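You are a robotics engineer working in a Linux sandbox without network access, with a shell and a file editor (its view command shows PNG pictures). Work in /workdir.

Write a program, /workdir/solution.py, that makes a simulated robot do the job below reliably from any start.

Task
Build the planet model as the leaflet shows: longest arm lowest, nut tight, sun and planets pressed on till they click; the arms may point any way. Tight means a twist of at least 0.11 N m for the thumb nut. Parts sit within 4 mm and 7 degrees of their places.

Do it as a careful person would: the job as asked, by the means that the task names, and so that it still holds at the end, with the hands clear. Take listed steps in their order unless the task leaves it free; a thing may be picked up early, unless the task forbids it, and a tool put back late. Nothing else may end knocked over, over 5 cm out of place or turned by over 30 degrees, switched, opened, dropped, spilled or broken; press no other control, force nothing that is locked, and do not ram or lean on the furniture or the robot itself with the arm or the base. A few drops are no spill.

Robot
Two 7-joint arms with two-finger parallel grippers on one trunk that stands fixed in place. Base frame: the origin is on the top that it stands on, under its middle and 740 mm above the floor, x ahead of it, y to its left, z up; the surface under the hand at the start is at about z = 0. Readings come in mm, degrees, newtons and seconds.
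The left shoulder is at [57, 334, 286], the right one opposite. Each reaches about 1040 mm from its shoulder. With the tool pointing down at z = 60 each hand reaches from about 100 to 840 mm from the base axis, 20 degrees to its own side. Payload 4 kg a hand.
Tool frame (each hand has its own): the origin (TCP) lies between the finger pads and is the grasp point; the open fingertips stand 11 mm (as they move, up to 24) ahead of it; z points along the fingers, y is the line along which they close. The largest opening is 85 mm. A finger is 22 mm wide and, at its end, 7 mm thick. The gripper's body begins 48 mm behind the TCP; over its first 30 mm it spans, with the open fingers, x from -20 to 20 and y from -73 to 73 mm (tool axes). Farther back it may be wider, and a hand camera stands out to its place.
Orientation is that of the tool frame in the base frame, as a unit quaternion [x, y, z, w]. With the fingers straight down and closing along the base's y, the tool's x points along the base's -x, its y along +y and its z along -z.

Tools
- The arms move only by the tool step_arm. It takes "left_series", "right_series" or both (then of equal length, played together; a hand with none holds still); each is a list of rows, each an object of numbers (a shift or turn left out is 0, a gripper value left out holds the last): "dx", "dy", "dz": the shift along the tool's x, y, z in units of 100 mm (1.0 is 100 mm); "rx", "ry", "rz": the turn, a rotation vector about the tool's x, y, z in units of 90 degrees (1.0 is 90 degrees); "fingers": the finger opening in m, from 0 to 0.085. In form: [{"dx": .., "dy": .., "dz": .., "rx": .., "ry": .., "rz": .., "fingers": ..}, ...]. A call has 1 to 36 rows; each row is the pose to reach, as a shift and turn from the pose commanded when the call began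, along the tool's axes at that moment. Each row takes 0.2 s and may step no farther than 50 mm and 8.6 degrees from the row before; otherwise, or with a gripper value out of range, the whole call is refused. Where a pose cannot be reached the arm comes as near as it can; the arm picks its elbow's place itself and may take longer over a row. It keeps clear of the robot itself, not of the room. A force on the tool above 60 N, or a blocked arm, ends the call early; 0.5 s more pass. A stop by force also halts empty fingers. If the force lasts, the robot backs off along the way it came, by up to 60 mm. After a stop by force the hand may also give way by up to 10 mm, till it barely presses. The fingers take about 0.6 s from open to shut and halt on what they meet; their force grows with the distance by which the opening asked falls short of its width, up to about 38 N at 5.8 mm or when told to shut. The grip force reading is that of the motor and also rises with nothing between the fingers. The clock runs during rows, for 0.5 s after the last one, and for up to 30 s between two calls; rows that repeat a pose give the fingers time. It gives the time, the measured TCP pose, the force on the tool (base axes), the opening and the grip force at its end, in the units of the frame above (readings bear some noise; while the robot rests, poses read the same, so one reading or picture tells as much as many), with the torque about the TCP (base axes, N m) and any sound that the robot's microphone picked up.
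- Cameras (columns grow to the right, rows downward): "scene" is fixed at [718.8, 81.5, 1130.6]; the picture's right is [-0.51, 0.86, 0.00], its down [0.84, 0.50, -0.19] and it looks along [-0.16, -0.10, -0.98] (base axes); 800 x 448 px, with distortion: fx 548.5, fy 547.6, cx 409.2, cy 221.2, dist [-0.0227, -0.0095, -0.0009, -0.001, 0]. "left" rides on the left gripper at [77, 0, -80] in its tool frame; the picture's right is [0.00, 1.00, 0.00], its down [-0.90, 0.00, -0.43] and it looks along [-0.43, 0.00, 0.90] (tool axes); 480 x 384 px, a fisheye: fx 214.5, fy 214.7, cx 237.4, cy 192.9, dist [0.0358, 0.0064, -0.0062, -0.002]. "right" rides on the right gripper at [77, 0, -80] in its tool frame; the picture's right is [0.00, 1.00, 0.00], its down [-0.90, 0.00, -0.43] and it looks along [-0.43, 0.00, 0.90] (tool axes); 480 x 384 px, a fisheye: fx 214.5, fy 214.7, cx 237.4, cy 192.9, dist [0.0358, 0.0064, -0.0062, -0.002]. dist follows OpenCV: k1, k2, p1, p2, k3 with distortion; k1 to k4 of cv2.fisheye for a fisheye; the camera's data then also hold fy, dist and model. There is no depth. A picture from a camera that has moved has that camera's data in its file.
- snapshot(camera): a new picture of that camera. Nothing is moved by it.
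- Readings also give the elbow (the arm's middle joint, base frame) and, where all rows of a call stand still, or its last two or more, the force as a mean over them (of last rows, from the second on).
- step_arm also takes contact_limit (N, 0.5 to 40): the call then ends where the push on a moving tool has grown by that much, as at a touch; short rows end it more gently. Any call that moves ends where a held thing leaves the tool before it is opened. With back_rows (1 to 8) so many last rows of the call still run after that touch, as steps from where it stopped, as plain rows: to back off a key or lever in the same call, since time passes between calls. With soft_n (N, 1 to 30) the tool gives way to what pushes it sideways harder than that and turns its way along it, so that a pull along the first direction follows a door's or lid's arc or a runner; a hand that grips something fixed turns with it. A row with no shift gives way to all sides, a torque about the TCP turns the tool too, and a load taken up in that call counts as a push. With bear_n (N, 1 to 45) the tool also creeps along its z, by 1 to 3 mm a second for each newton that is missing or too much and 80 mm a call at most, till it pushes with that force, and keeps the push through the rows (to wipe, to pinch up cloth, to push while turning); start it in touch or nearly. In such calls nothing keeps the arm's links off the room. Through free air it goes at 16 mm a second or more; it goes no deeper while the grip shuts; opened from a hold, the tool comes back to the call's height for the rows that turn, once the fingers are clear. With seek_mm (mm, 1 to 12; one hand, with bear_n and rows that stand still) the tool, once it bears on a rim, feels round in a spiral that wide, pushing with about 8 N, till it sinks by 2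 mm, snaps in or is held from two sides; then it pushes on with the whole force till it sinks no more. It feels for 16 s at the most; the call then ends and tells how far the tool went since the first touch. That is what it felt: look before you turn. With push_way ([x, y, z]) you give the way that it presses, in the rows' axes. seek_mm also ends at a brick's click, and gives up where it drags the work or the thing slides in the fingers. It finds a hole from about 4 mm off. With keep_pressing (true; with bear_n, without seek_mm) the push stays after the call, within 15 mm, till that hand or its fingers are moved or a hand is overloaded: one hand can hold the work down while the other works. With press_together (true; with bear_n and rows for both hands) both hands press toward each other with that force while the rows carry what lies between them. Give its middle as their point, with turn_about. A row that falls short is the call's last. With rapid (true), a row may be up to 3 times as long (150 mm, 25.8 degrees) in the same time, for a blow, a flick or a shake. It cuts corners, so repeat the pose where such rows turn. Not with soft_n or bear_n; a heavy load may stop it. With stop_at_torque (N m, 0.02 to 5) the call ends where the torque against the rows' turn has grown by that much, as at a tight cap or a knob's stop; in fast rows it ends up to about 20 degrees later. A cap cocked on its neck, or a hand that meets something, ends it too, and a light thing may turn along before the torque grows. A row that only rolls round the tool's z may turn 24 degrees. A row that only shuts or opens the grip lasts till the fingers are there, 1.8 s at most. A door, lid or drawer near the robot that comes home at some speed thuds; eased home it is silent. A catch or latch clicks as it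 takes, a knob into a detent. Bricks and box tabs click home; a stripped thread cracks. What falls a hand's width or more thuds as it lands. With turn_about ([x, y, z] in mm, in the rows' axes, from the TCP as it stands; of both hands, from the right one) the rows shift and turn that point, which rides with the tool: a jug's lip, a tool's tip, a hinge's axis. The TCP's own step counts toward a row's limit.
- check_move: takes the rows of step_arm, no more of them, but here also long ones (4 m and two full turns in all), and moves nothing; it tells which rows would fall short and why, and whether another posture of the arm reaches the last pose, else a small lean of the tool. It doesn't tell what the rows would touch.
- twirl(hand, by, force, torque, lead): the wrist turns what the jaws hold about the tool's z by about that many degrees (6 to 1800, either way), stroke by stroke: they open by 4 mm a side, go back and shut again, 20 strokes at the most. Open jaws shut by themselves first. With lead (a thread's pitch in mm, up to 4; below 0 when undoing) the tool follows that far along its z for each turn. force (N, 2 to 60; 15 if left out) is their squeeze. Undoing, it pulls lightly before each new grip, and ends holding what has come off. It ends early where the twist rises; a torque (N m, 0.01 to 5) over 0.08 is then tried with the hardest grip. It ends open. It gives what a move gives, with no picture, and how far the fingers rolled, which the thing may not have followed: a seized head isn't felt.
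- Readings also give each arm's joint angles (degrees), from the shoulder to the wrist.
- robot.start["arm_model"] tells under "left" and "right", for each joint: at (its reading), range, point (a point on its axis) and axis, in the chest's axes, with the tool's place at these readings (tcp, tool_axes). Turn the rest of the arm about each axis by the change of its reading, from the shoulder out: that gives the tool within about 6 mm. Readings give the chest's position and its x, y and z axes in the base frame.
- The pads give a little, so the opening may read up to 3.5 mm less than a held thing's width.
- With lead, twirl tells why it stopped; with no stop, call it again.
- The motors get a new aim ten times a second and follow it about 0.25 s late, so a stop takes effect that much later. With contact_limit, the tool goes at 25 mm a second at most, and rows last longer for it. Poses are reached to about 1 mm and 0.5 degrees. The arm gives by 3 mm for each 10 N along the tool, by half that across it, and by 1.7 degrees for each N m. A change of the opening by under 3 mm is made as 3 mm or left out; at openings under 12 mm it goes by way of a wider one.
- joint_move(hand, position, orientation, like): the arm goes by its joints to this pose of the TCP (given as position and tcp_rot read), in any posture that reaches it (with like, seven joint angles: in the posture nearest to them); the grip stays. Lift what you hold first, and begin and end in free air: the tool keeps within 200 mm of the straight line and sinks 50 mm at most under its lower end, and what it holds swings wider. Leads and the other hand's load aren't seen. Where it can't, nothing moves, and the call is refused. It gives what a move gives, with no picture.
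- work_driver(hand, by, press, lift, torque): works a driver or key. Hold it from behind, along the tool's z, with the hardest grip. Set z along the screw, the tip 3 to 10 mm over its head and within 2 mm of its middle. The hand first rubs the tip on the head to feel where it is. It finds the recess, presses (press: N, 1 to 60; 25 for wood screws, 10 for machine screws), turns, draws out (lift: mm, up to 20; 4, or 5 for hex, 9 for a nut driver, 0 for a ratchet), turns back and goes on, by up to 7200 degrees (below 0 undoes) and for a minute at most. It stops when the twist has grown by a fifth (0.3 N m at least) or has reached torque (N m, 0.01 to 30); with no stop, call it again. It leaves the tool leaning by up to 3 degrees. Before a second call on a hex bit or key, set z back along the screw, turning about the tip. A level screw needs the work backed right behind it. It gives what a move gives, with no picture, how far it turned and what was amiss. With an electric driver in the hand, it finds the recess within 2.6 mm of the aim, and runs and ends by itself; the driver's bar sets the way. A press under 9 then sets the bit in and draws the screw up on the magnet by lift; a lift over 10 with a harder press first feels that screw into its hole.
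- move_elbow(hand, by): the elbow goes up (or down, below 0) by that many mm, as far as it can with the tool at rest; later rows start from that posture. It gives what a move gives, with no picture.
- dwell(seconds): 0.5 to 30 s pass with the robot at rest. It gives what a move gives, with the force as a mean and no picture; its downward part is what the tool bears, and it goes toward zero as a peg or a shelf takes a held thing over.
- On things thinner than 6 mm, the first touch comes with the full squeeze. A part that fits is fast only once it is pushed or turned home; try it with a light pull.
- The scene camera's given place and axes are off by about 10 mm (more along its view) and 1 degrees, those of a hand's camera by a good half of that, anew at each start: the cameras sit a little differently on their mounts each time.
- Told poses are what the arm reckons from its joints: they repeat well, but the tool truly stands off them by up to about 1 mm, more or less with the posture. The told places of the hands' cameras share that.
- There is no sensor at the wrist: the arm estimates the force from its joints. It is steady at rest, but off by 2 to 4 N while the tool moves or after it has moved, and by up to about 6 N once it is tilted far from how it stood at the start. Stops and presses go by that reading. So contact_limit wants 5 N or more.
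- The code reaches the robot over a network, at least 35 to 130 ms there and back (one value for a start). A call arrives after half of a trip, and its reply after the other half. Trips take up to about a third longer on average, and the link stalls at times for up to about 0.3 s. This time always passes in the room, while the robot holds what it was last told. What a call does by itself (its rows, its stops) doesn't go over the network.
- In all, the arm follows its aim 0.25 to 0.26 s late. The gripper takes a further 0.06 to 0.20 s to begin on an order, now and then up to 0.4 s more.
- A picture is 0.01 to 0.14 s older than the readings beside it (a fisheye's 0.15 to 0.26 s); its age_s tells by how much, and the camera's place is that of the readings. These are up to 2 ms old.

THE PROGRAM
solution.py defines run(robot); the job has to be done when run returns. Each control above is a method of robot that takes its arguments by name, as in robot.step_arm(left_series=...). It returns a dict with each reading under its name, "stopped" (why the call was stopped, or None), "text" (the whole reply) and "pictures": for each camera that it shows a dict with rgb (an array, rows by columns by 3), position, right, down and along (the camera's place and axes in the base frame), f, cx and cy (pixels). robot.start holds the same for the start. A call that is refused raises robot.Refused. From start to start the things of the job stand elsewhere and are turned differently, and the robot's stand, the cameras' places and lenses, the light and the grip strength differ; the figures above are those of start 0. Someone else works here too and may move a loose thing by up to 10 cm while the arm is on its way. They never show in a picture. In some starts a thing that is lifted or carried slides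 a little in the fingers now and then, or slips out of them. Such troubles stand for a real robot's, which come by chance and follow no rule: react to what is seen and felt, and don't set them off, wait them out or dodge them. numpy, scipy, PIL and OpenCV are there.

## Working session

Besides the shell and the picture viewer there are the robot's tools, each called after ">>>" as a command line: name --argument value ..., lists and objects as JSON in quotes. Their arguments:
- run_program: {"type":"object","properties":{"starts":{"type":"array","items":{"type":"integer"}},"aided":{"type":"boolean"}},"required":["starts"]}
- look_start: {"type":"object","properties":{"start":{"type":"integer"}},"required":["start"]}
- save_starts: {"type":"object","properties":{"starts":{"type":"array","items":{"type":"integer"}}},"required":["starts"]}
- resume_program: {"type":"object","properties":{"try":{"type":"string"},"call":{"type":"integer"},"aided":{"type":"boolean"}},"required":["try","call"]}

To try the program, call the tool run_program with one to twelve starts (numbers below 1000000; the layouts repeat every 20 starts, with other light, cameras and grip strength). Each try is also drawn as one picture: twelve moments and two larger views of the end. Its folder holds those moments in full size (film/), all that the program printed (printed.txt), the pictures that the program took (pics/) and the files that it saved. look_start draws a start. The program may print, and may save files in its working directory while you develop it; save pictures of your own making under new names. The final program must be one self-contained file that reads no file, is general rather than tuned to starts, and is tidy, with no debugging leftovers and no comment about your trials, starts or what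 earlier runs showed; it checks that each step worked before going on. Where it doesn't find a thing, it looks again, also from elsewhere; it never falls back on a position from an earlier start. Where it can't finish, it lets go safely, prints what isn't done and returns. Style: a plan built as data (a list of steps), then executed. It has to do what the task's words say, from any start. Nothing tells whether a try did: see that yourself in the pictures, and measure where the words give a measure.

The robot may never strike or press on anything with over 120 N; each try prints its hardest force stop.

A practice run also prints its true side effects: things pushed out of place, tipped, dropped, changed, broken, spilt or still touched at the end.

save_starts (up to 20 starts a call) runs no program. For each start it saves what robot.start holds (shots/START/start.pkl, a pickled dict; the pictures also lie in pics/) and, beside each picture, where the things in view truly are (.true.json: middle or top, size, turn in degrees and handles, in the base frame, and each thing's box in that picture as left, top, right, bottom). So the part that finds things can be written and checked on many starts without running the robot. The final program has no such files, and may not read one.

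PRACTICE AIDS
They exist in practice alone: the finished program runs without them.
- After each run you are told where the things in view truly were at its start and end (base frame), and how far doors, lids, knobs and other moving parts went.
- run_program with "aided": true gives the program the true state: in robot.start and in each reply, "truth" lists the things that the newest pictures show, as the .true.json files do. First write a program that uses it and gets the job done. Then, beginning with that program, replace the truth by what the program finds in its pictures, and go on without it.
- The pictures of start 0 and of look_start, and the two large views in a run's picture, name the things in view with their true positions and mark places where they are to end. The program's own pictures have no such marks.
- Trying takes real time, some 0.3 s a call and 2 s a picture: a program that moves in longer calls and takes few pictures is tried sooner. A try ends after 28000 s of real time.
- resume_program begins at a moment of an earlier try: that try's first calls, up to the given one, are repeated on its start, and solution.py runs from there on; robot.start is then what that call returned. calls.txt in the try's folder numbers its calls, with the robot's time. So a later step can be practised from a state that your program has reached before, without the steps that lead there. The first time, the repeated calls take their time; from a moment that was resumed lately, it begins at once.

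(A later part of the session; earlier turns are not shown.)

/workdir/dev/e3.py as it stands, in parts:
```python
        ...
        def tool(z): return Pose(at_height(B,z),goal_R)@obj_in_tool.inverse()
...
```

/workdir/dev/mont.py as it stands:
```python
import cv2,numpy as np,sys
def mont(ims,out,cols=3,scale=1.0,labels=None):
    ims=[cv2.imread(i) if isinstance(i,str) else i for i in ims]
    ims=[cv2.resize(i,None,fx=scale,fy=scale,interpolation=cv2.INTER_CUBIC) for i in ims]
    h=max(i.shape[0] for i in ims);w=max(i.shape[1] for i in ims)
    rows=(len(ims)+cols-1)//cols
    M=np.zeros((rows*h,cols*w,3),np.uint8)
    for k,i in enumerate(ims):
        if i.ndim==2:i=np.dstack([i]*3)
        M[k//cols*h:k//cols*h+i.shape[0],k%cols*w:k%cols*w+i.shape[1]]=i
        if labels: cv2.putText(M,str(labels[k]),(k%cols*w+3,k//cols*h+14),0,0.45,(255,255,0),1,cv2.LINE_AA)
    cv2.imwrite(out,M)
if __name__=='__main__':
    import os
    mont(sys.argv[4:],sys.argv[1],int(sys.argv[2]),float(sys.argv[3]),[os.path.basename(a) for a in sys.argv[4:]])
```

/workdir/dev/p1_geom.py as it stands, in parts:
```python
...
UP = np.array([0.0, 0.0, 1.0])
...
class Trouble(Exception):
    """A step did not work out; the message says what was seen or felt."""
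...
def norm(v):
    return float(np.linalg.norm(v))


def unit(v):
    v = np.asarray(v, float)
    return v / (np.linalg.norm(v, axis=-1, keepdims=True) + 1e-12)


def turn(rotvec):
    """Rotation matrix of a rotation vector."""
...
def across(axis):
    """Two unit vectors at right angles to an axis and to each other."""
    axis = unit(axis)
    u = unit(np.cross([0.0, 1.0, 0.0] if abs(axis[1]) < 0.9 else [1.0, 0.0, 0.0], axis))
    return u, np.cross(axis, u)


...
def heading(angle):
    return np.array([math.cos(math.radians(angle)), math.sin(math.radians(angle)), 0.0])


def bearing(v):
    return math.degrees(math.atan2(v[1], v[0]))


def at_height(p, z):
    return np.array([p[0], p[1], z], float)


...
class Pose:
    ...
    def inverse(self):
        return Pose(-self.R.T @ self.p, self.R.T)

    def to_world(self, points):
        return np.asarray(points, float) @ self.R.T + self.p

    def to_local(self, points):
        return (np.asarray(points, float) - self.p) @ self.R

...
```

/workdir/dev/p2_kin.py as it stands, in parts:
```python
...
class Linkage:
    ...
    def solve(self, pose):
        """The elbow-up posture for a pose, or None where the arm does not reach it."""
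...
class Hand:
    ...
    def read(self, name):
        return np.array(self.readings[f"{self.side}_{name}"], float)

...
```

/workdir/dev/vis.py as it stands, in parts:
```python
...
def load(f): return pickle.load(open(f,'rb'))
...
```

View /tmp/a.png

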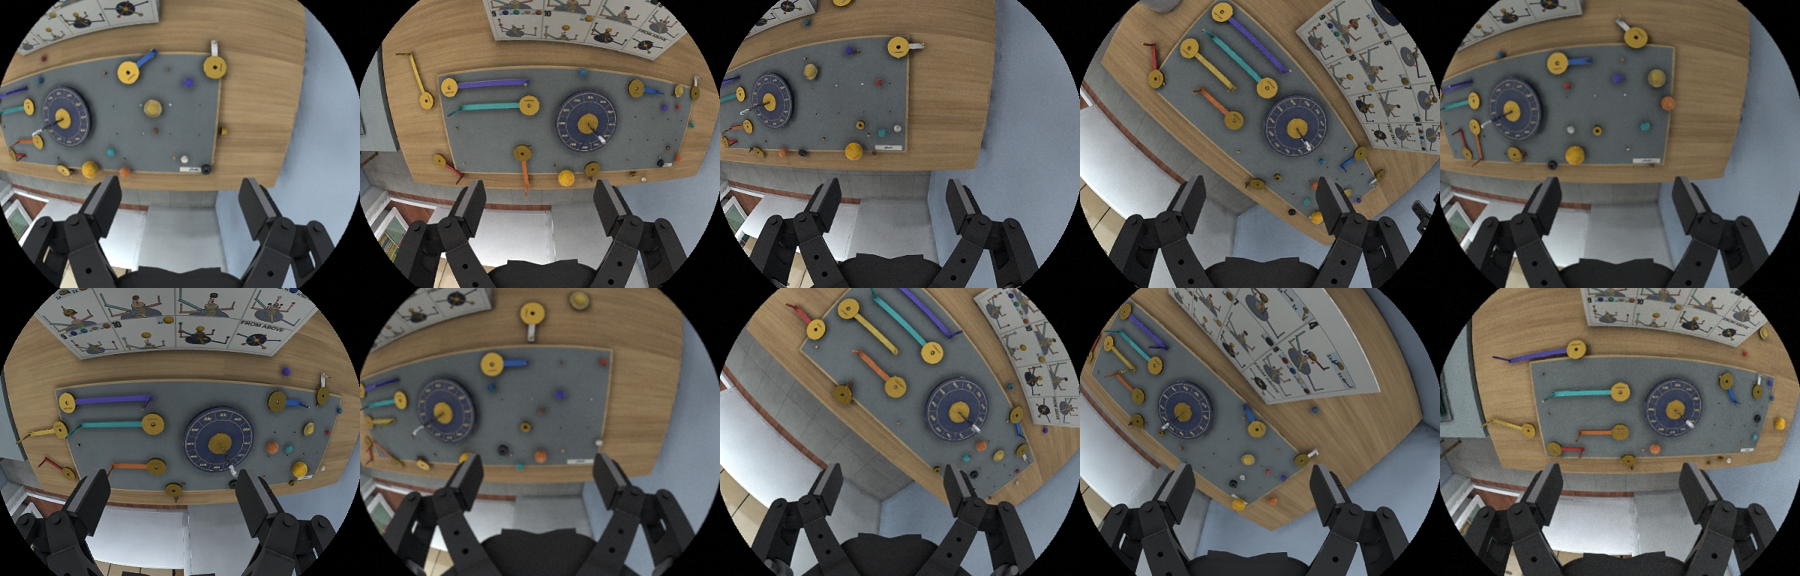

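```bash
cd /workdir/dev; cat > p3_parts.py <<'EOF'

# ---------------------------------------------------------------- the gripper's shape, in tool axes

def tip_reach(gap):
    """How far the fingertips stand ahead of the TCP at this opening."""
    return math.sqrt(57.4 ** 2 - (gap / 2 - 5.5) ** 2) - 33.4


def gripper_boxes(gap):
    """Rows of (x0, y0, z0, x1, y1, z1); the first four are the pads."""
    tip, inner = tip_reach(gap), gap / 2
    finger = [(-11, inner, tip - 5, 11, inner + 7, tip), (-11, inner, tip - 37, 11, inner + 13, tip - 5),
              (-19, inner, -35, 19, inner + 33, tip - 37), (-20, 14, -90, 20, 65 + 0.14 * gap, -35)]
    both = [box for x0, y0, z0, x1, y1, z1 in finger for box in ((x0, y0, z0, x1, y1, z1), (x0, -y1, z0, x1, -y0, z1))]
    body = [(-20, -20, -90, 20, 20, -48), (-38, -42, -180, 38, 42, -88), (-55, -25, -121, -29, 25, -84),
            (37, -22, -122, 100, 22, -84), (37, -55, -178, 85, 55, -130), (-46, -46, -355, 46, 46, -180)]
    return np.array(both + body, float)


def box_points(boxes):
    """The corners and the middles of the edges and faces of each box."""
    share = np.array(list(itertools.product((0, 0.5, 1), repeat=3)))
    return boxes[:, None, :3] + share * (boxes[:, None, 3:] - boxes[:, None, :3])


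def box_distance(points, low, high):
    outside = np.maximum(low - points, points - high)
    return np.linalg.norm(np.maximum(outside, 0), axis=-1) + np.minimum(outside.max(-1), 0)


# ---------------------------------------------------------------- outlines: (points, directions along the edge)

def circle(middle, axis, radius, count=48):
    u, v = across(axis)
    angles = np.linspace(0, 2 * np.pi, count, endpoint=False)[:, None]
    return middle + radius * (np.cos(angles) * u + np.sin(angles) * v), np.cos(angles) * v - np.sin(angles) * u


def line(a, b, count):
    a, b = np.asarray(a, float), np.asarray(b, float)
    return a + ((np.arange(count) + 0.5) / count)[:, None] * (b - a), np.tile(unit(b - a), (count, 1))


def joined(*outlines):
    return tuple(np.concatenate(column) for column in zip(*outlines))


def sphere_outline(middle, radius, eye, count=40):
    distance = norm(eye - middle)
    shrink = radius / distance
    return circle(middle + (eye - middle) * shrink ** 2, eye - middle, radius * math.sqrt(1 - shrink ** 2), count)


def rod_outline(a, b, radius, eye, count):
    side = radius * unit(np.cross(np.subtract(b, a), eye - np.asarray(a, float)))
    return joined(line(a + side, b + side, count), line(a - side, b - side, count))
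EOF
cat > p4_view.py <<'EOF'

# ---------------------------------------------------------------- pictures

def tone_of(rgb):
    """Log brightness, redness and blueness; shade changes only the first."""
    logs = np.log(rgb + 6.0)
    return np.stack([logs.mean(-1), logs[..., 0] - logs[..., 1], logs[..., 2] - logs[..., 1]], -1)


def sample(image, pixels):
    flat = np.clip(pixels, -9, 9999).reshape(-1, pixels.shape[-2], 2).astype(np.float32)
    values = cv2.remap(image, flat, None, cv2.INTER_LINEAR, borderValue=(np.nan,) * 3)
    return values.reshape(pixels.shape[:-1] + image.shape[2:])


class View:
    """A picture of a hand's camera, with the gripper and the lens's dark corners blanked out."""

    def __init__(self, hand, picture):
        u, _, vt = np.linalg.svd(np.column_stack([picture["right"], picture["down"], picture["along"]]))
        self.hand, self.tool, self.told = hand, hand.pose, Pose(picture["position"], u @ vt)
        self.focal, self.middle = np.array([picture["f"], picture["fy"]]), np.array([picture["cx"], picture["cy"]])
        self.bend = np.r_[picture["dist"][::-1], 1.0]
        self.whole = np.asarray(picture["rgb"], np.float32)
        hidden = np.ones(self.whole.shape[:2], np.uint8)
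        cv2.circle(hidden, tuple(self.middle.round().astype(int).tolist()), int(1.08 * self.focal[0]), 0, -1)
        for box in box_points(gripper_boxes(hand.gap)[:9]):
            cv2.fillConvexPoly(hidden, cv2.convexHull(self.project(self.tool.to_world(box)).round().astype(np.int32)), 1)
        self.rgb = np.where(hidden[..., None] > 0, np.float32("nan"), self.whole)

    def camera(self, mount_error=None):
        error = self.hand.mount_error if mount_error is None else mount_error
        return self.told @ Pose(error[:3], turn(error[3:]))

    @property
    def eye(self):
        return self.camera().p

    def project(self, points):
        q = self.camera().to_local(points)
        off = np.hypot(q[..., 0], q[..., 1]) + 1e-9
        angle = np.minimum(np.arctan2(off, q[..., 2]), 1.5)
        return q[..., :2] * (angle * np.polyval(self.bend, angle ** 2) / off)[..., None] * self.focal + self.middle

    def rays(self, pixels):
        m = (np.asarray(pixels, float) - self.middle) / self.focal
        bent = angle = np.hypot(m[..., 0], m[..., 1]) + 1e-9
        for _ in range(6):
            angle = bent / np.polyval(self.bend, angle ** 2)
        return np.concatenate([m * (np.sin(angle) / bent)[..., None], np.cos(angle)[..., None]], -1) @ self.camera().R.T

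    def tones(self, points):
        """The tone seen at each point against that of the board's mat; NaN where it is hidden."""
        return tone_of(sample(self.rgb, self.project(points))) - self.hand.mat_tone

    def trace(self, points, directions, reach, thin=False):
        """For each point of an outline the clearest edge (or thin light line) within reach pixels across it."""
        pixels = self.project(points)
        along = unit(self.project(points + 0.1 * directions) - pixels)
        normals = np.stack([-along[:, 1], along[:, 0]], -1)
        steps = np.arange(-reach - 2, reach + 2.01, 0.25)
        strips = pixels[:, None] + steps[:, None] * normals[:, None]
        colours = sum(sample(self.rgb, strips + shift * along[:, None]) for shift in (-0.8, 0, 0.8)) / 3
        slope = ndimage.gaussian_filter1d(colours, 2.4, axis=1, order=2 if thin else 1, truncate=3)
        strength = -16 * slope[..., :2].sum(-1) if thin else 4 * np.linalg.norm(slope, axis=-1)
        strength = np.nan_to_num(strength)[:, 7:-7]
        before, peak, after = strength[:, :-2], strength[:, 1:-1], strength[:, 2:]
        merit = peak * ((peak > before) & (peak >= after) & (before * after > 0)) / (1 + (steps[8:-8] / reach) ** 2)
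        rows, best = np.arange(len(points)), merit.argmax(1)
        a, b, c = before[rows, best], peak[rows, best], after[rows, best]
        offset = steps[8:-8][best] + 0.25 * np.clip((a - c) / (2 * (a - 2 * b + c) - 1e-6), -1, 1)
        weight = np.clip((merit[rows, best] - 2.5) / 10, 0, 1)
        return pixels + offset[:, None] * normals, normals, np.where(np.isnan(colours[:, len(steps) // 2, 0]), np.nan, weight)


def fit_outline(views, outline, guess, spread, reaches=(5, 3, 2), thin=False):
    """Adjust the numbers that outline(numbers, view) depends on till it lies on the edges in all views.

    Returns them and the share of the visible outline that met an edge."""
    numbers = guess = np.array(guess, float)

    def misses(trial):
        return np.concatenate([((view.project(outline(trial, view)[0]) - pixels) * normals).sum(1)
                               for view, (pixels, normals, _) in zip(views, traces)])

    for reach in reaches:
        traces = [view.trace(*outline(numbers, view), reach, thin) for view in views]
        weight = np.concatenate([trace[2] for trace in traces])
        visible, weight = ~np.isnan(weight), np.nan_to_num(weight)
        for softness in (0.5 * reach, 0.3 * reach, 0.2 * reach):
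            miss = misses(numbers)
            J = np.column_stack([(misses(numbers + 0.02 * step) - miss) / 0.02 for step in np.eye(len(guess))])
            trust = weight / (1 + (miss / softness) ** 2)
            prior = 1 / np.square(spread) * np.ones(len(guess))
            numbers = numbers - np.linalg.solve(J.T @ (J * trust[:, None]) + np.diag(prior),
                                                J.T @ (trust * miss) + prior * (numbers - guess))
    met = (np.abs(misses(numbers)) < 0.9) & (weight > 0.1)
    return numbers, met.sum() / max(visible.sum(), 0.4 * len(visible))


def plan_grid(frame, low, high, step, z):
    """Points of a level grid in a frame; the first index runs along its x."""
    x, y = np.meshgrid(np.arange(low[0], high[0], step), np.arange(low[1], high[1], step), indexing="ij")
    return frame.to_world(np.stack([x, y, np.full_like(x, z, float)], -1))


def plan_picture(views, grid):
    """The tones on a level grid, each from the view that looks down on it most steeply."""
    tones, steepest = np.full(grid.shape, np.nan, np.float32), np.zeros(grid.shape[:2])
    for view in views:
        seen, steep = view.tones(grid), unit(view.eye - grid)[..., 2]
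        better = (steep > steepest) & ~np.isnan(seen[..., 0])
        tones[better], steepest[better] = seen[better], steep[better]
    return tones


def likeness(tones, tone, spread):
    """1 where the tones are this one, falling to 0; 0 where nothing was seen."""
    return np.nan_to_num(np.exp(-0.5 * np.square((tones - tone) / spread).sum(-1) ** 2 / 4)).astype(np.float32)


def ring_mean(image, inner, outer):
    """The mean over a ring (radii in pixels) about each pixel."""
    span = np.arange(-math.ceil(outer), math.ceil(outer) + 1)
    radius = np.hypot(span[:, None], span)
    kernel = (np.clip(outer + 0.5 - radius, 0, 1) - (np.clip(inner + 0.5 - radius, 0, 1) if inner else 0)).astype(np.float32)
    return cv2.filter2D(image, -1, kernel / kernel.sum(), borderType=cv2.BORDER_CONSTANT)
EOF
cat > p5_room.py <<'EOF'

# ---------------------------------------------------------------- the room: table, board, leaflet

MAT = np.array([4.55, -0.07, 0.02])
WOOD, WOOD_SPREAD = (0.1, 0.25, -0.31), (0.35, 0.06, 0.08)
BOARD_TOP, BOARD_RIM = 8.0, 7.0
LEAFLET_WIDTH, LEAFLET_LENGTH, LEAFLET_LEAN = 430.0, 305.0, 30.0
DIAL_RADIUS, DIAL_TOP, DIAL_RINGS = 85.0, 25.0, (57.4, 78.2)
FIRST_SEAT, POST_TOP, PIN_TOP = 28.0, 140.0, 116.0


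def find_dial(views):
    """The middle of the dark blue dial with its brass boss, or None."""
    best, middle = 0.3, None
    for view in views:
        grid = plan_grid(Pose(at_height(view.eye, 0)), (-650, -650), (650, 650), 4, DIAL_TOP)
        tones = view.tones(grid)
        blue = likeness(tones, (-0.35, -0.03, 0.23), (0.3, 0.1, 0.09))
        brass = likeness(tones, (0.0, 0.27, -0.8), (0.7, 0.12, 0.2))
        score = (ring_mean(blue, 8, 20) - ring_mean(blue, 24, 30)) * np.minimum(2 * ring_mean(brass, 0, 6), 1)
        score *= unit(view.eye - grid)[..., 2] ** 0.5
        if score.max() > best:
            best, middle = score.max(), grid.reshape(-1, 3)[score.argmax()]
    return middle if middle is None else at_height(middle, 0)


def dial_rings(middle):
    return joined(*(circle(middle + UP * DIAL_TOP, UP, radius, 72) for radius in DIAL_RINGS))


def fit_dial(views, middle, rise=0.01):
    """The dial's middle from its two gold rings, and how well they fit."""
    return fit_outline(views, lambda p, view: dial_rings(p), middle, (20, 20, rise), (5, 4, 3, 2), thin=True)


def fit_mount(hand, views):
    """Find how a hand's camera sits on its mount, so that all its views of the dial agree; returns the middle."""
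    sightings = []
    for view in views:
        rough = find_dial([view])
        if rough is not None:
            middle, quality = fit_dial([view], rough, rise=20)
            if quality > 0.5:
                sightings.append((view, view.camera().to_local(middle + UP * DIAL_TOP)))
    if len(sightings) < 3:
        raise Trouble(f"the {hand.side} camera does not see the dial well enough")
    spread = np.array([8, 8, 12, 0.8, 0.8, 0.8, 1e4, 1e4])

    def disagreement(numbers):
        seen = [view.camera(numbers[:6]).to_world(local) - [*numbers[6:], DIAL_TOP] for view, local in sightings]
        return np.r_[np.ravel(seen), numbers / spread]

    def rings(numbers, view):
        points, directions = dial_rings(at_height(numbers[6:], 0))
        return (view.camera() @ view.camera(numbers[:6]).inverse()).to_world(points), directions

    numbers = least_squares(disagreement, np.zeros(8), loss="soft_l1").x
    numbers, _ = fit_outline([view for view, _ in sightings], rings, numbers, spread, (3, 2, 2), thin=True)
    hand.mount_error = numbers[:6]
    return at_height(numbers[6:], 0)


class Room:
    """The fixed things. The bench frame lies under the board's middle, x away from the robot, y along the board."""

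    def __init__(self, views, dial, columns):
        self.columns = np.array(columns)
        self.find_board(views, dial)
        grid = plan_grid(self.bench, (-600, -900), (400, 900), 2.5, 0.0)
        tones = plan_picture(views, grid)
        wood = likeness(tones, WOOD, WOOD_SPREAD)
        self.find_table(self.bench.to_local(grid), wood)
        self.find_leaflet(views)

    def find_board(self, views, dial):
        grid = plan_grid(Pose(dial), (-650, -650), (650, 650), 2.5, BOARD_TOP)
        tones = cv2.blur(plan_picture(views, grid), (3, 3))
        mat = (likeness(tones, (0, 0, 0), (0.25, 0.06, 0.06)) > 0.5).astype(np.uint8)
        _, labels = cv2.connectedComponents(cv2.morphologyEx(mat, cv2.MORPH_OPEN, np.ones((5, 5), np.uint8)))
        near = np.linalg.norm(grid - dial, axis=-1) < DIAL_RADIUS + 45
        touching = np.bincount(labels[near & (labels > 0)])
        if not touching.any():
            raise Trouble("the board is not to be seen")
        points = grid[np.isin(labels, np.flatnonzero(touching > 0.1 * touching.max()))][:, :2]
        middle, size, angle = cv2.minAreaRect(points.astype(np.float32))
        front = heading(angle + (90 if size[0] > size[1] else 0))
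        self.bench = Pose(at_height(middle, 0), turn(UP * bearing(front * np.sign(front[:2] @ middle))))
        self.board = np.array([min(size) / 2 + BOARD_RIM + 1, max(size) / 2 + BOARD_RIM + 1, BOARD_TOP])

    def find_table(self, grid, wood):
        """How far the wooden top was seen to go; walls may stand beyond its ends."""
        wooden = cv2.morphologyEx((wood > 0.5).astype(np.uint8), cv2.MORPH_OPEN, np.ones((9, 9), np.uint8))
        _, labels = cv2.connectedComponents(wooden)
        beside = (np.abs(grid[..., :2]) < self.board[:2] + 30).all(-1) & (labels > 0)
        points = grid[np.isin(labels, labels[beside])][:, :2]
        self.table = np.array([np.minimum(points.min(0, initial=0), -self.board[:2]),
                               np.maximum(points.max(0, initial=0), self.board[:2])])
        columns = self.bench.to_local(self.columns)[:, 1]
        self.walls = min(self.table[0, 1], columns.min() - 200), max(self.table[1, 1], columns.max() + 100)

    def find_leaflet(self, views):
        """The leaflet's lower edge: a straight stretch of paper of its width, with wood before and beside it."""
        best, width = -np.inf, int(LEAFLET_WIDTH / 2.5)
        for angle in np.arange(-12, 12.1, 1.5):
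            frame = self.bench @ Pose((-self.board[0], 0, 0), turn(UP * angle))
            grid = plan_grid(frame, (-220, -520), (30, 520), 2.5, 0.0)
            tones = plan_picture(views, grid)
            paper = likeness(tones, (0.1, 0.06, -0.05), (0.6, 0.08, 0.09)) - likeness(tones, WOOD, WOOD_SPREAD)
            inside, longer = cv2.blur(paper, (width, 5)), cv2.blur(paper, (width + 40, 5))
            beside = (longer * (width + 40) - inside * width) / 40
            score = (inside - 0.4 * beside)[:-5] - inside[5:]
            if score.max() > best:
                row, column = np.unravel_index(score.argmax(), score.shape)
                best, self.leaflet = score.max(), Pose(grid[row + 3, column], frame.R @ turn([0, -LEAFLET_LEAN, 0]))

    def floor_height(self, point, margin=0.0):
        return BOARD_TOP if (np.abs(self.bench.to_local(point)[:2]) < self.board[:2] + margin).all() else 0.0

    def floor_distance(self, points):
        return np.minimum(points[..., 2], box_distance(self.bench.to_local(points), -self.board, self.board))

    def wall_distance(self, points):
        """The distance to the leaflet, the walls and the robot's own columns."""
        along = self.bench.to_local(points)[..., 1]
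        sheet = box_distance(self.leaflet.to_local(points), np.array([-250, -LEAFLET_WIDTH / 2, -40]),
                             np.array([0, LEAFLET_WIDTH / 2, LEAFLET_LENGTH]))
        column = np.linalg.norm(points[..., None, :2] - self.columns[:, :2], axis=-1).min(-1) - 62
        return np.minimum.reduce([sheet, along - self.walls[0], self.walls[1] - along,
                                  np.maximum(column, points[..., 2] - 350)])
EOF
cat > off.py <<'EOF'
# offline harness
import pickle,json,glob,sys,os,time
import numpy as np
for f in sorted(glob.glob('/workdir/dev/p[0-9]*_*.py')): exec(compile(open(f).read(),f,'exec'))
from mont import mont
class FH:
    def __init__(s,side): s.side=side;s.mount_error=np.zeros(6);s.mat_tone=MAT
def mkview(h,pic,p,q,gap):
    h.pose=Pose(p,Rotation.from_quat(q).as_matrix());h.gap=gap;return View(h,pic)
def startviews(s):
    S=pickle.load(open(f'/workdir/shots/{s}/start.pkl','rb'))
    return [mkview(FH(x),S['pictures'][x],S[x+'_position'],S[x+'_tcp_rot'],85) for x in('left','right')],json.load(open(f'/workdir/shots/{s}/pics/000_scene.true.json'))['things']
def untone(t):
    t=np.nan_to_num(t+MAT,nan=0);g=t[...,0]-(t[...,1]+t[...,2])/3
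    return np.clip(np.exp(np.stack([g+t[...,2],g,g+t[...,1]],-1))-6,0,255).astype(np.uint8)
def roompic(room,views,step=2.5):
    grid=plan_grid(room.bench,(-500,-750),(350,750),step,4);im=untone(plan_picture(views,grid)).copy()
    px=lambda P:tuple(((room.bench.to_local(P)[[1,0]]+[750,500])/step).round().astype(int).tolist())
    B=room.bench.to_world
    cv2.rectangle(im,px(B(-room.board)),px(B(room.board)),(0,255,0));cv2.rectangle(im,px(B([*room.table[0],0])),px(B([*room.table[1],0])),(255,0,0))
    cv2.line(im,px(room.leaflet.to_world([0,-215,0])),px(room.leaflet.to_world([0,215,0])),(0,0,255))
    return im,px
EOF
cat > /tmp/v.py <<'EOF'
exec(open('/workdir/dev/off.py').read())
ims=[]
for s in range(20):
    V,T=startviews(s);t0=time.time();d=find_dial(V)
    room=Room(V,d,[[57,334,0],[57,-334,0],[0,0,0]])
    print(s,(d-T[0]['centre'])[:2].round(),[ (fit_dial([v],find_dial([v]),20)[1].round(2) if find_dial([v]) is not None else None) for v in V],room.bench.p.round(),round(bearing(room.bench.R[:,0]),1),room.board.round(),room.table.round().tolist(),room.bench.to_local(room.leaflet.p).round(),round(time.time()-t0,1))
    ims.append(roompic(room,V,3.5)[0])
mont(ims,'/tmp/a.png',4,1,list(range(20)))
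EOF
python3 /tmp/v.py
```

```text
Traceback (most recent call last):
  File "/tmp/v.py", line 1, in <module>
    exec(open('/workdir/dev/off.py').read())
    ~~~~^^^^^^^^^^^^^^^^^^^^^^^^^^^^^^^^^^^^
  File "<string>", line 5, in <module>
ModuleNotFoundError: No module named 'mont'
```

View /tmp/a.png

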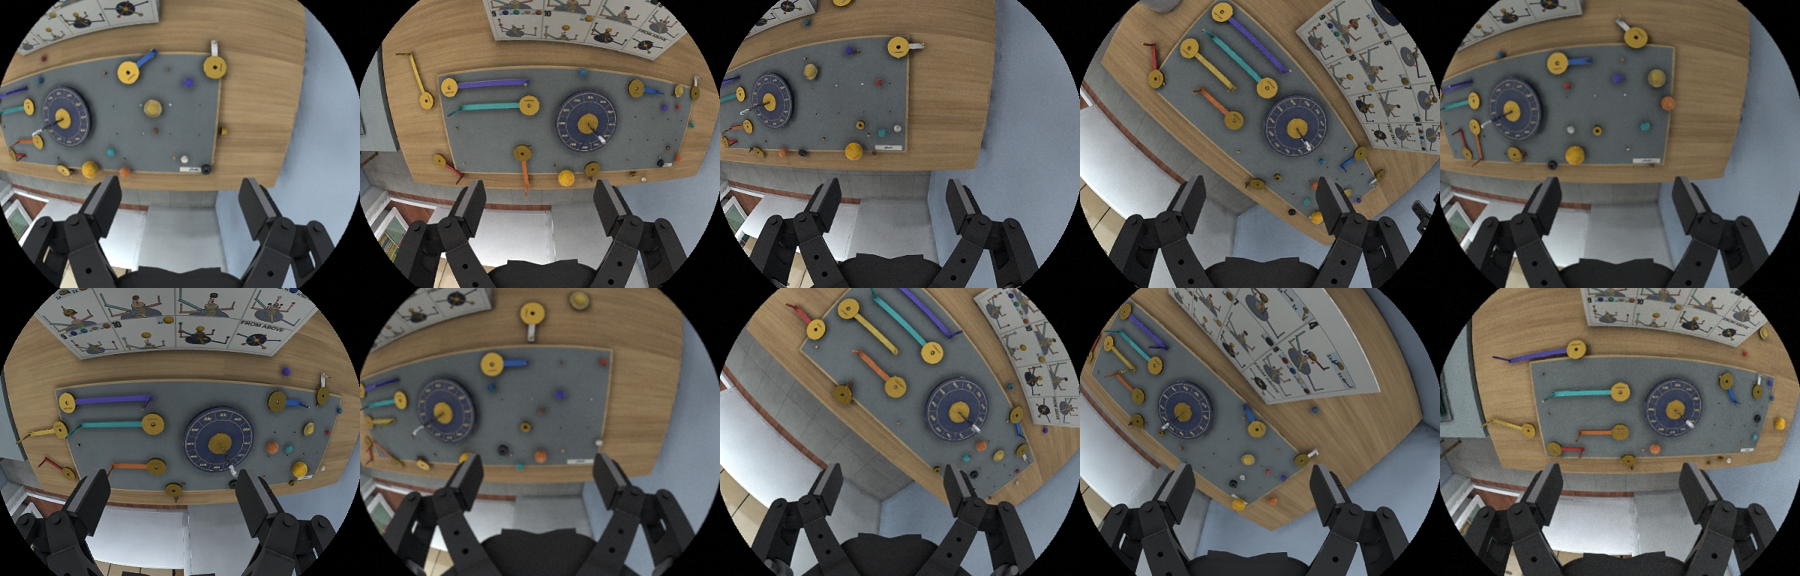

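```bash
cd /workdir/dev; sed -i 's/^import numpy as np$/import numpy as np;sys.path.insert(0,"\/workdir\/dev")/' off.py; python3 /tmp/v.py
```

```text
Traceback (most recent call last):
  File "/tmp/v.py", line 5, in <module>
    room=Room(V,d,[[57,334,0],[57,-334,0],[0,0,0]])
  File "/workdir/dev/p5_room.py", line 68, in __init__
    self.find_board(views, dial)
    ~~~~~~~~~~~~~~~^^^^^^^^^^^^^
  File "/workdir/dev/p5_room.py", line 83, in find_board
    raise Trouble("the board is not to be seen")
Trouble: the board is not to be seen
```

```bash
cd /workdir/dev; python3 - <<'EOF'
s=open('p5_room.py').read()
s=s.replace("""        tones = cv2.blur(plan_picture(views, grid), (3, 3))
        mat = (likeness(tones, (0, 0, 0), (0.25, 0.06, 0.06)) > 0.5).astype(np.uint8)""","""        mat = (cv2.blur(likeness(plan_picture(views, grid), (0, 0, 0), (0.3, 0.06, 0.06)), (3, 3)) > 0.5).astype(np.uint8)""")
open('p5_room.py','w').write(s)
EOF
python3 /tmp/v.py
```

```text
0 [  7. -13.] [np.float64(0.99), np.float64(0.96)] [493. -13.   0.] 0.5 [156. 401.   8.] [[-368.0, -632.0], [233.0, 635.0]] [-213.   53.    0.] 0.6
1 [13.  1.] [np.float64(0.99), np.float64(0.98)] [481. -13.   0.] -45.0 [156. 408.   8.] [[-600.0, -635.0], [223.0, 632.0]] [-204.  -20.    0.] 0.6
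2 [-4. -7.] [np.float64(0.97), np.float64(0.99)] [495. -22.   0.] 0.0 [152. 398.   8.] [[-372.0, -635.0], [222.0, 622.0]] [-210.  -19.    0.] 0.6
3 [-2. -1.] [np.float64(0.97), np.float64(0.99)] [493. -21.   0.] 0.0 [162. 402.   8.] [[-388.0, -630.0], [222.0, 622.0]] [-209.   -9.    0.] 0.6
4 [-10.  -8.] [np.float64(0.98), np.float64(0.99)] [493.  83.   0.] 0.0 [155. 392.   8.] [[-322.0, -618.0], [220.0, 615.0]] [-233.  -50.    0.] 0.5
5 [-6. -4.] [np.float64(0.99), np.float64(0.88)] [476.  52.   0.] -45.0 [154. 395.   8.] [[-600.0, -500.0], [223.0, 610.0]] [-204.  -71.    0.] 0.6
6 [-7. -0.] [np.float64(1.0), np.float64(0.97)] [477.  -0.   0.] -45.9 [158. 402.   8.] [[-600.0, -600.0], [225.0, 620.0]] [-196.   -1.    0.] 0.6
7 [3. 4.] [np.float64(0.99), np.float64(0.99)] [475. -15.   0.] -45.4 [158. 403.   8.] [[-600.0, -555.0], [228.0, 623.0]] [-212.  -19.    0.] 0.5
8 [-11.  -1.] [np.float64(0.99), np.float64(0.98)] [492. -19.   0.] 0.0 [155. 394.   8.] [[-420.0, -618.0], [222.0, 618.0]] [-223.  -20.    0.] 0.6
9 [-1. 12.] [np.float64(0.98), np.float64(0.99)] [472.  -7.   0.] -45.8 [158. 398.   8.] [[-578.0, -525.0], [228.0, 655.0]] [-241.  -20.    0.] 0.5
10 [ 5. -0.] [np.float64(0.99), np.float64(0.98)] [506.  60.   0.] 0.0 [169. 416.   8.] [[-340.0, -645.0], [232.0, 635.0]] [-227.  -98.    0.] 0.6
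11 [ 4. -9.] [np.float64(0.99), None] [498. 185.   0.] 0.0 [159. 202.   8.] [[-358.0, -202.0], [232.0, 438.0]] [-230. -221.    0.] 0.5
12 [2. 5.] [np.float64(0.97), np.float64(0.97)] [493.  75.   0.] 0.0 [157. 398.   8.] [[-318.0, -622.0], [225.0, 618.0]] [-231.  -71.    0.] 0.5
13 [-9. -5.] [np.float64(0.99), np.float64(1.0)] [491. -26.   0.] 0.0 [156. 402.   8.] [[-308.0, -632.0], [222.0, 620.0]] [-229.   42.    0.] 0.5
14 [ -1. -14.] [np.float64(0.99), np.float64(0.99)] [482. -10.   0.] -45.0 [156. 399.   8.] [[-532.0, -562.0], [220.0, 622.0]] [-218.   20.    0.] 0.6
15 [-3.  4.] [np.float64(0.96), np.float64(0.97)] [490.  92.   0.] -1.0 [156. 405.   8.] [[-362.0, -630.0], [225.0, 635.0]] [-204.  -70.    0.] 0.5
16 [ -6. -12.] [np.float64(0.99), np.float64(0.99)] [476. -15.   0.] -45.0 [156. 395.   8.] [[-600.0, -592.0], [225.0, 628.0]] [-208.  -55.    0.] 0.5
17 [ 2. -2.] [np.float64(0.99), np.float64(0.97)] [496. -15.   0.] 0.0 [157. 398.   8.] [[-372.0, -620.0], [222.0, 622.0]] [-211.   13.    0.] 0.5
18 [-1.  4.] [np.float64(0.99), np.float64(0.97)] [490. -24.   0.] 0.0 [157. 398.   8.] [[-380.0, -632.0], [225.0, 618.0]] [-223.  -14.    0.] 0.5
19 [-1.  0.] [np.float64(0.94), np.float64(0.99)] [446. -77.   0.] 1.0 [158. 403.   8.] [[-335.0, -642.0], [230.0, 628.0]] [-175.   20.    0.] 0.5
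```

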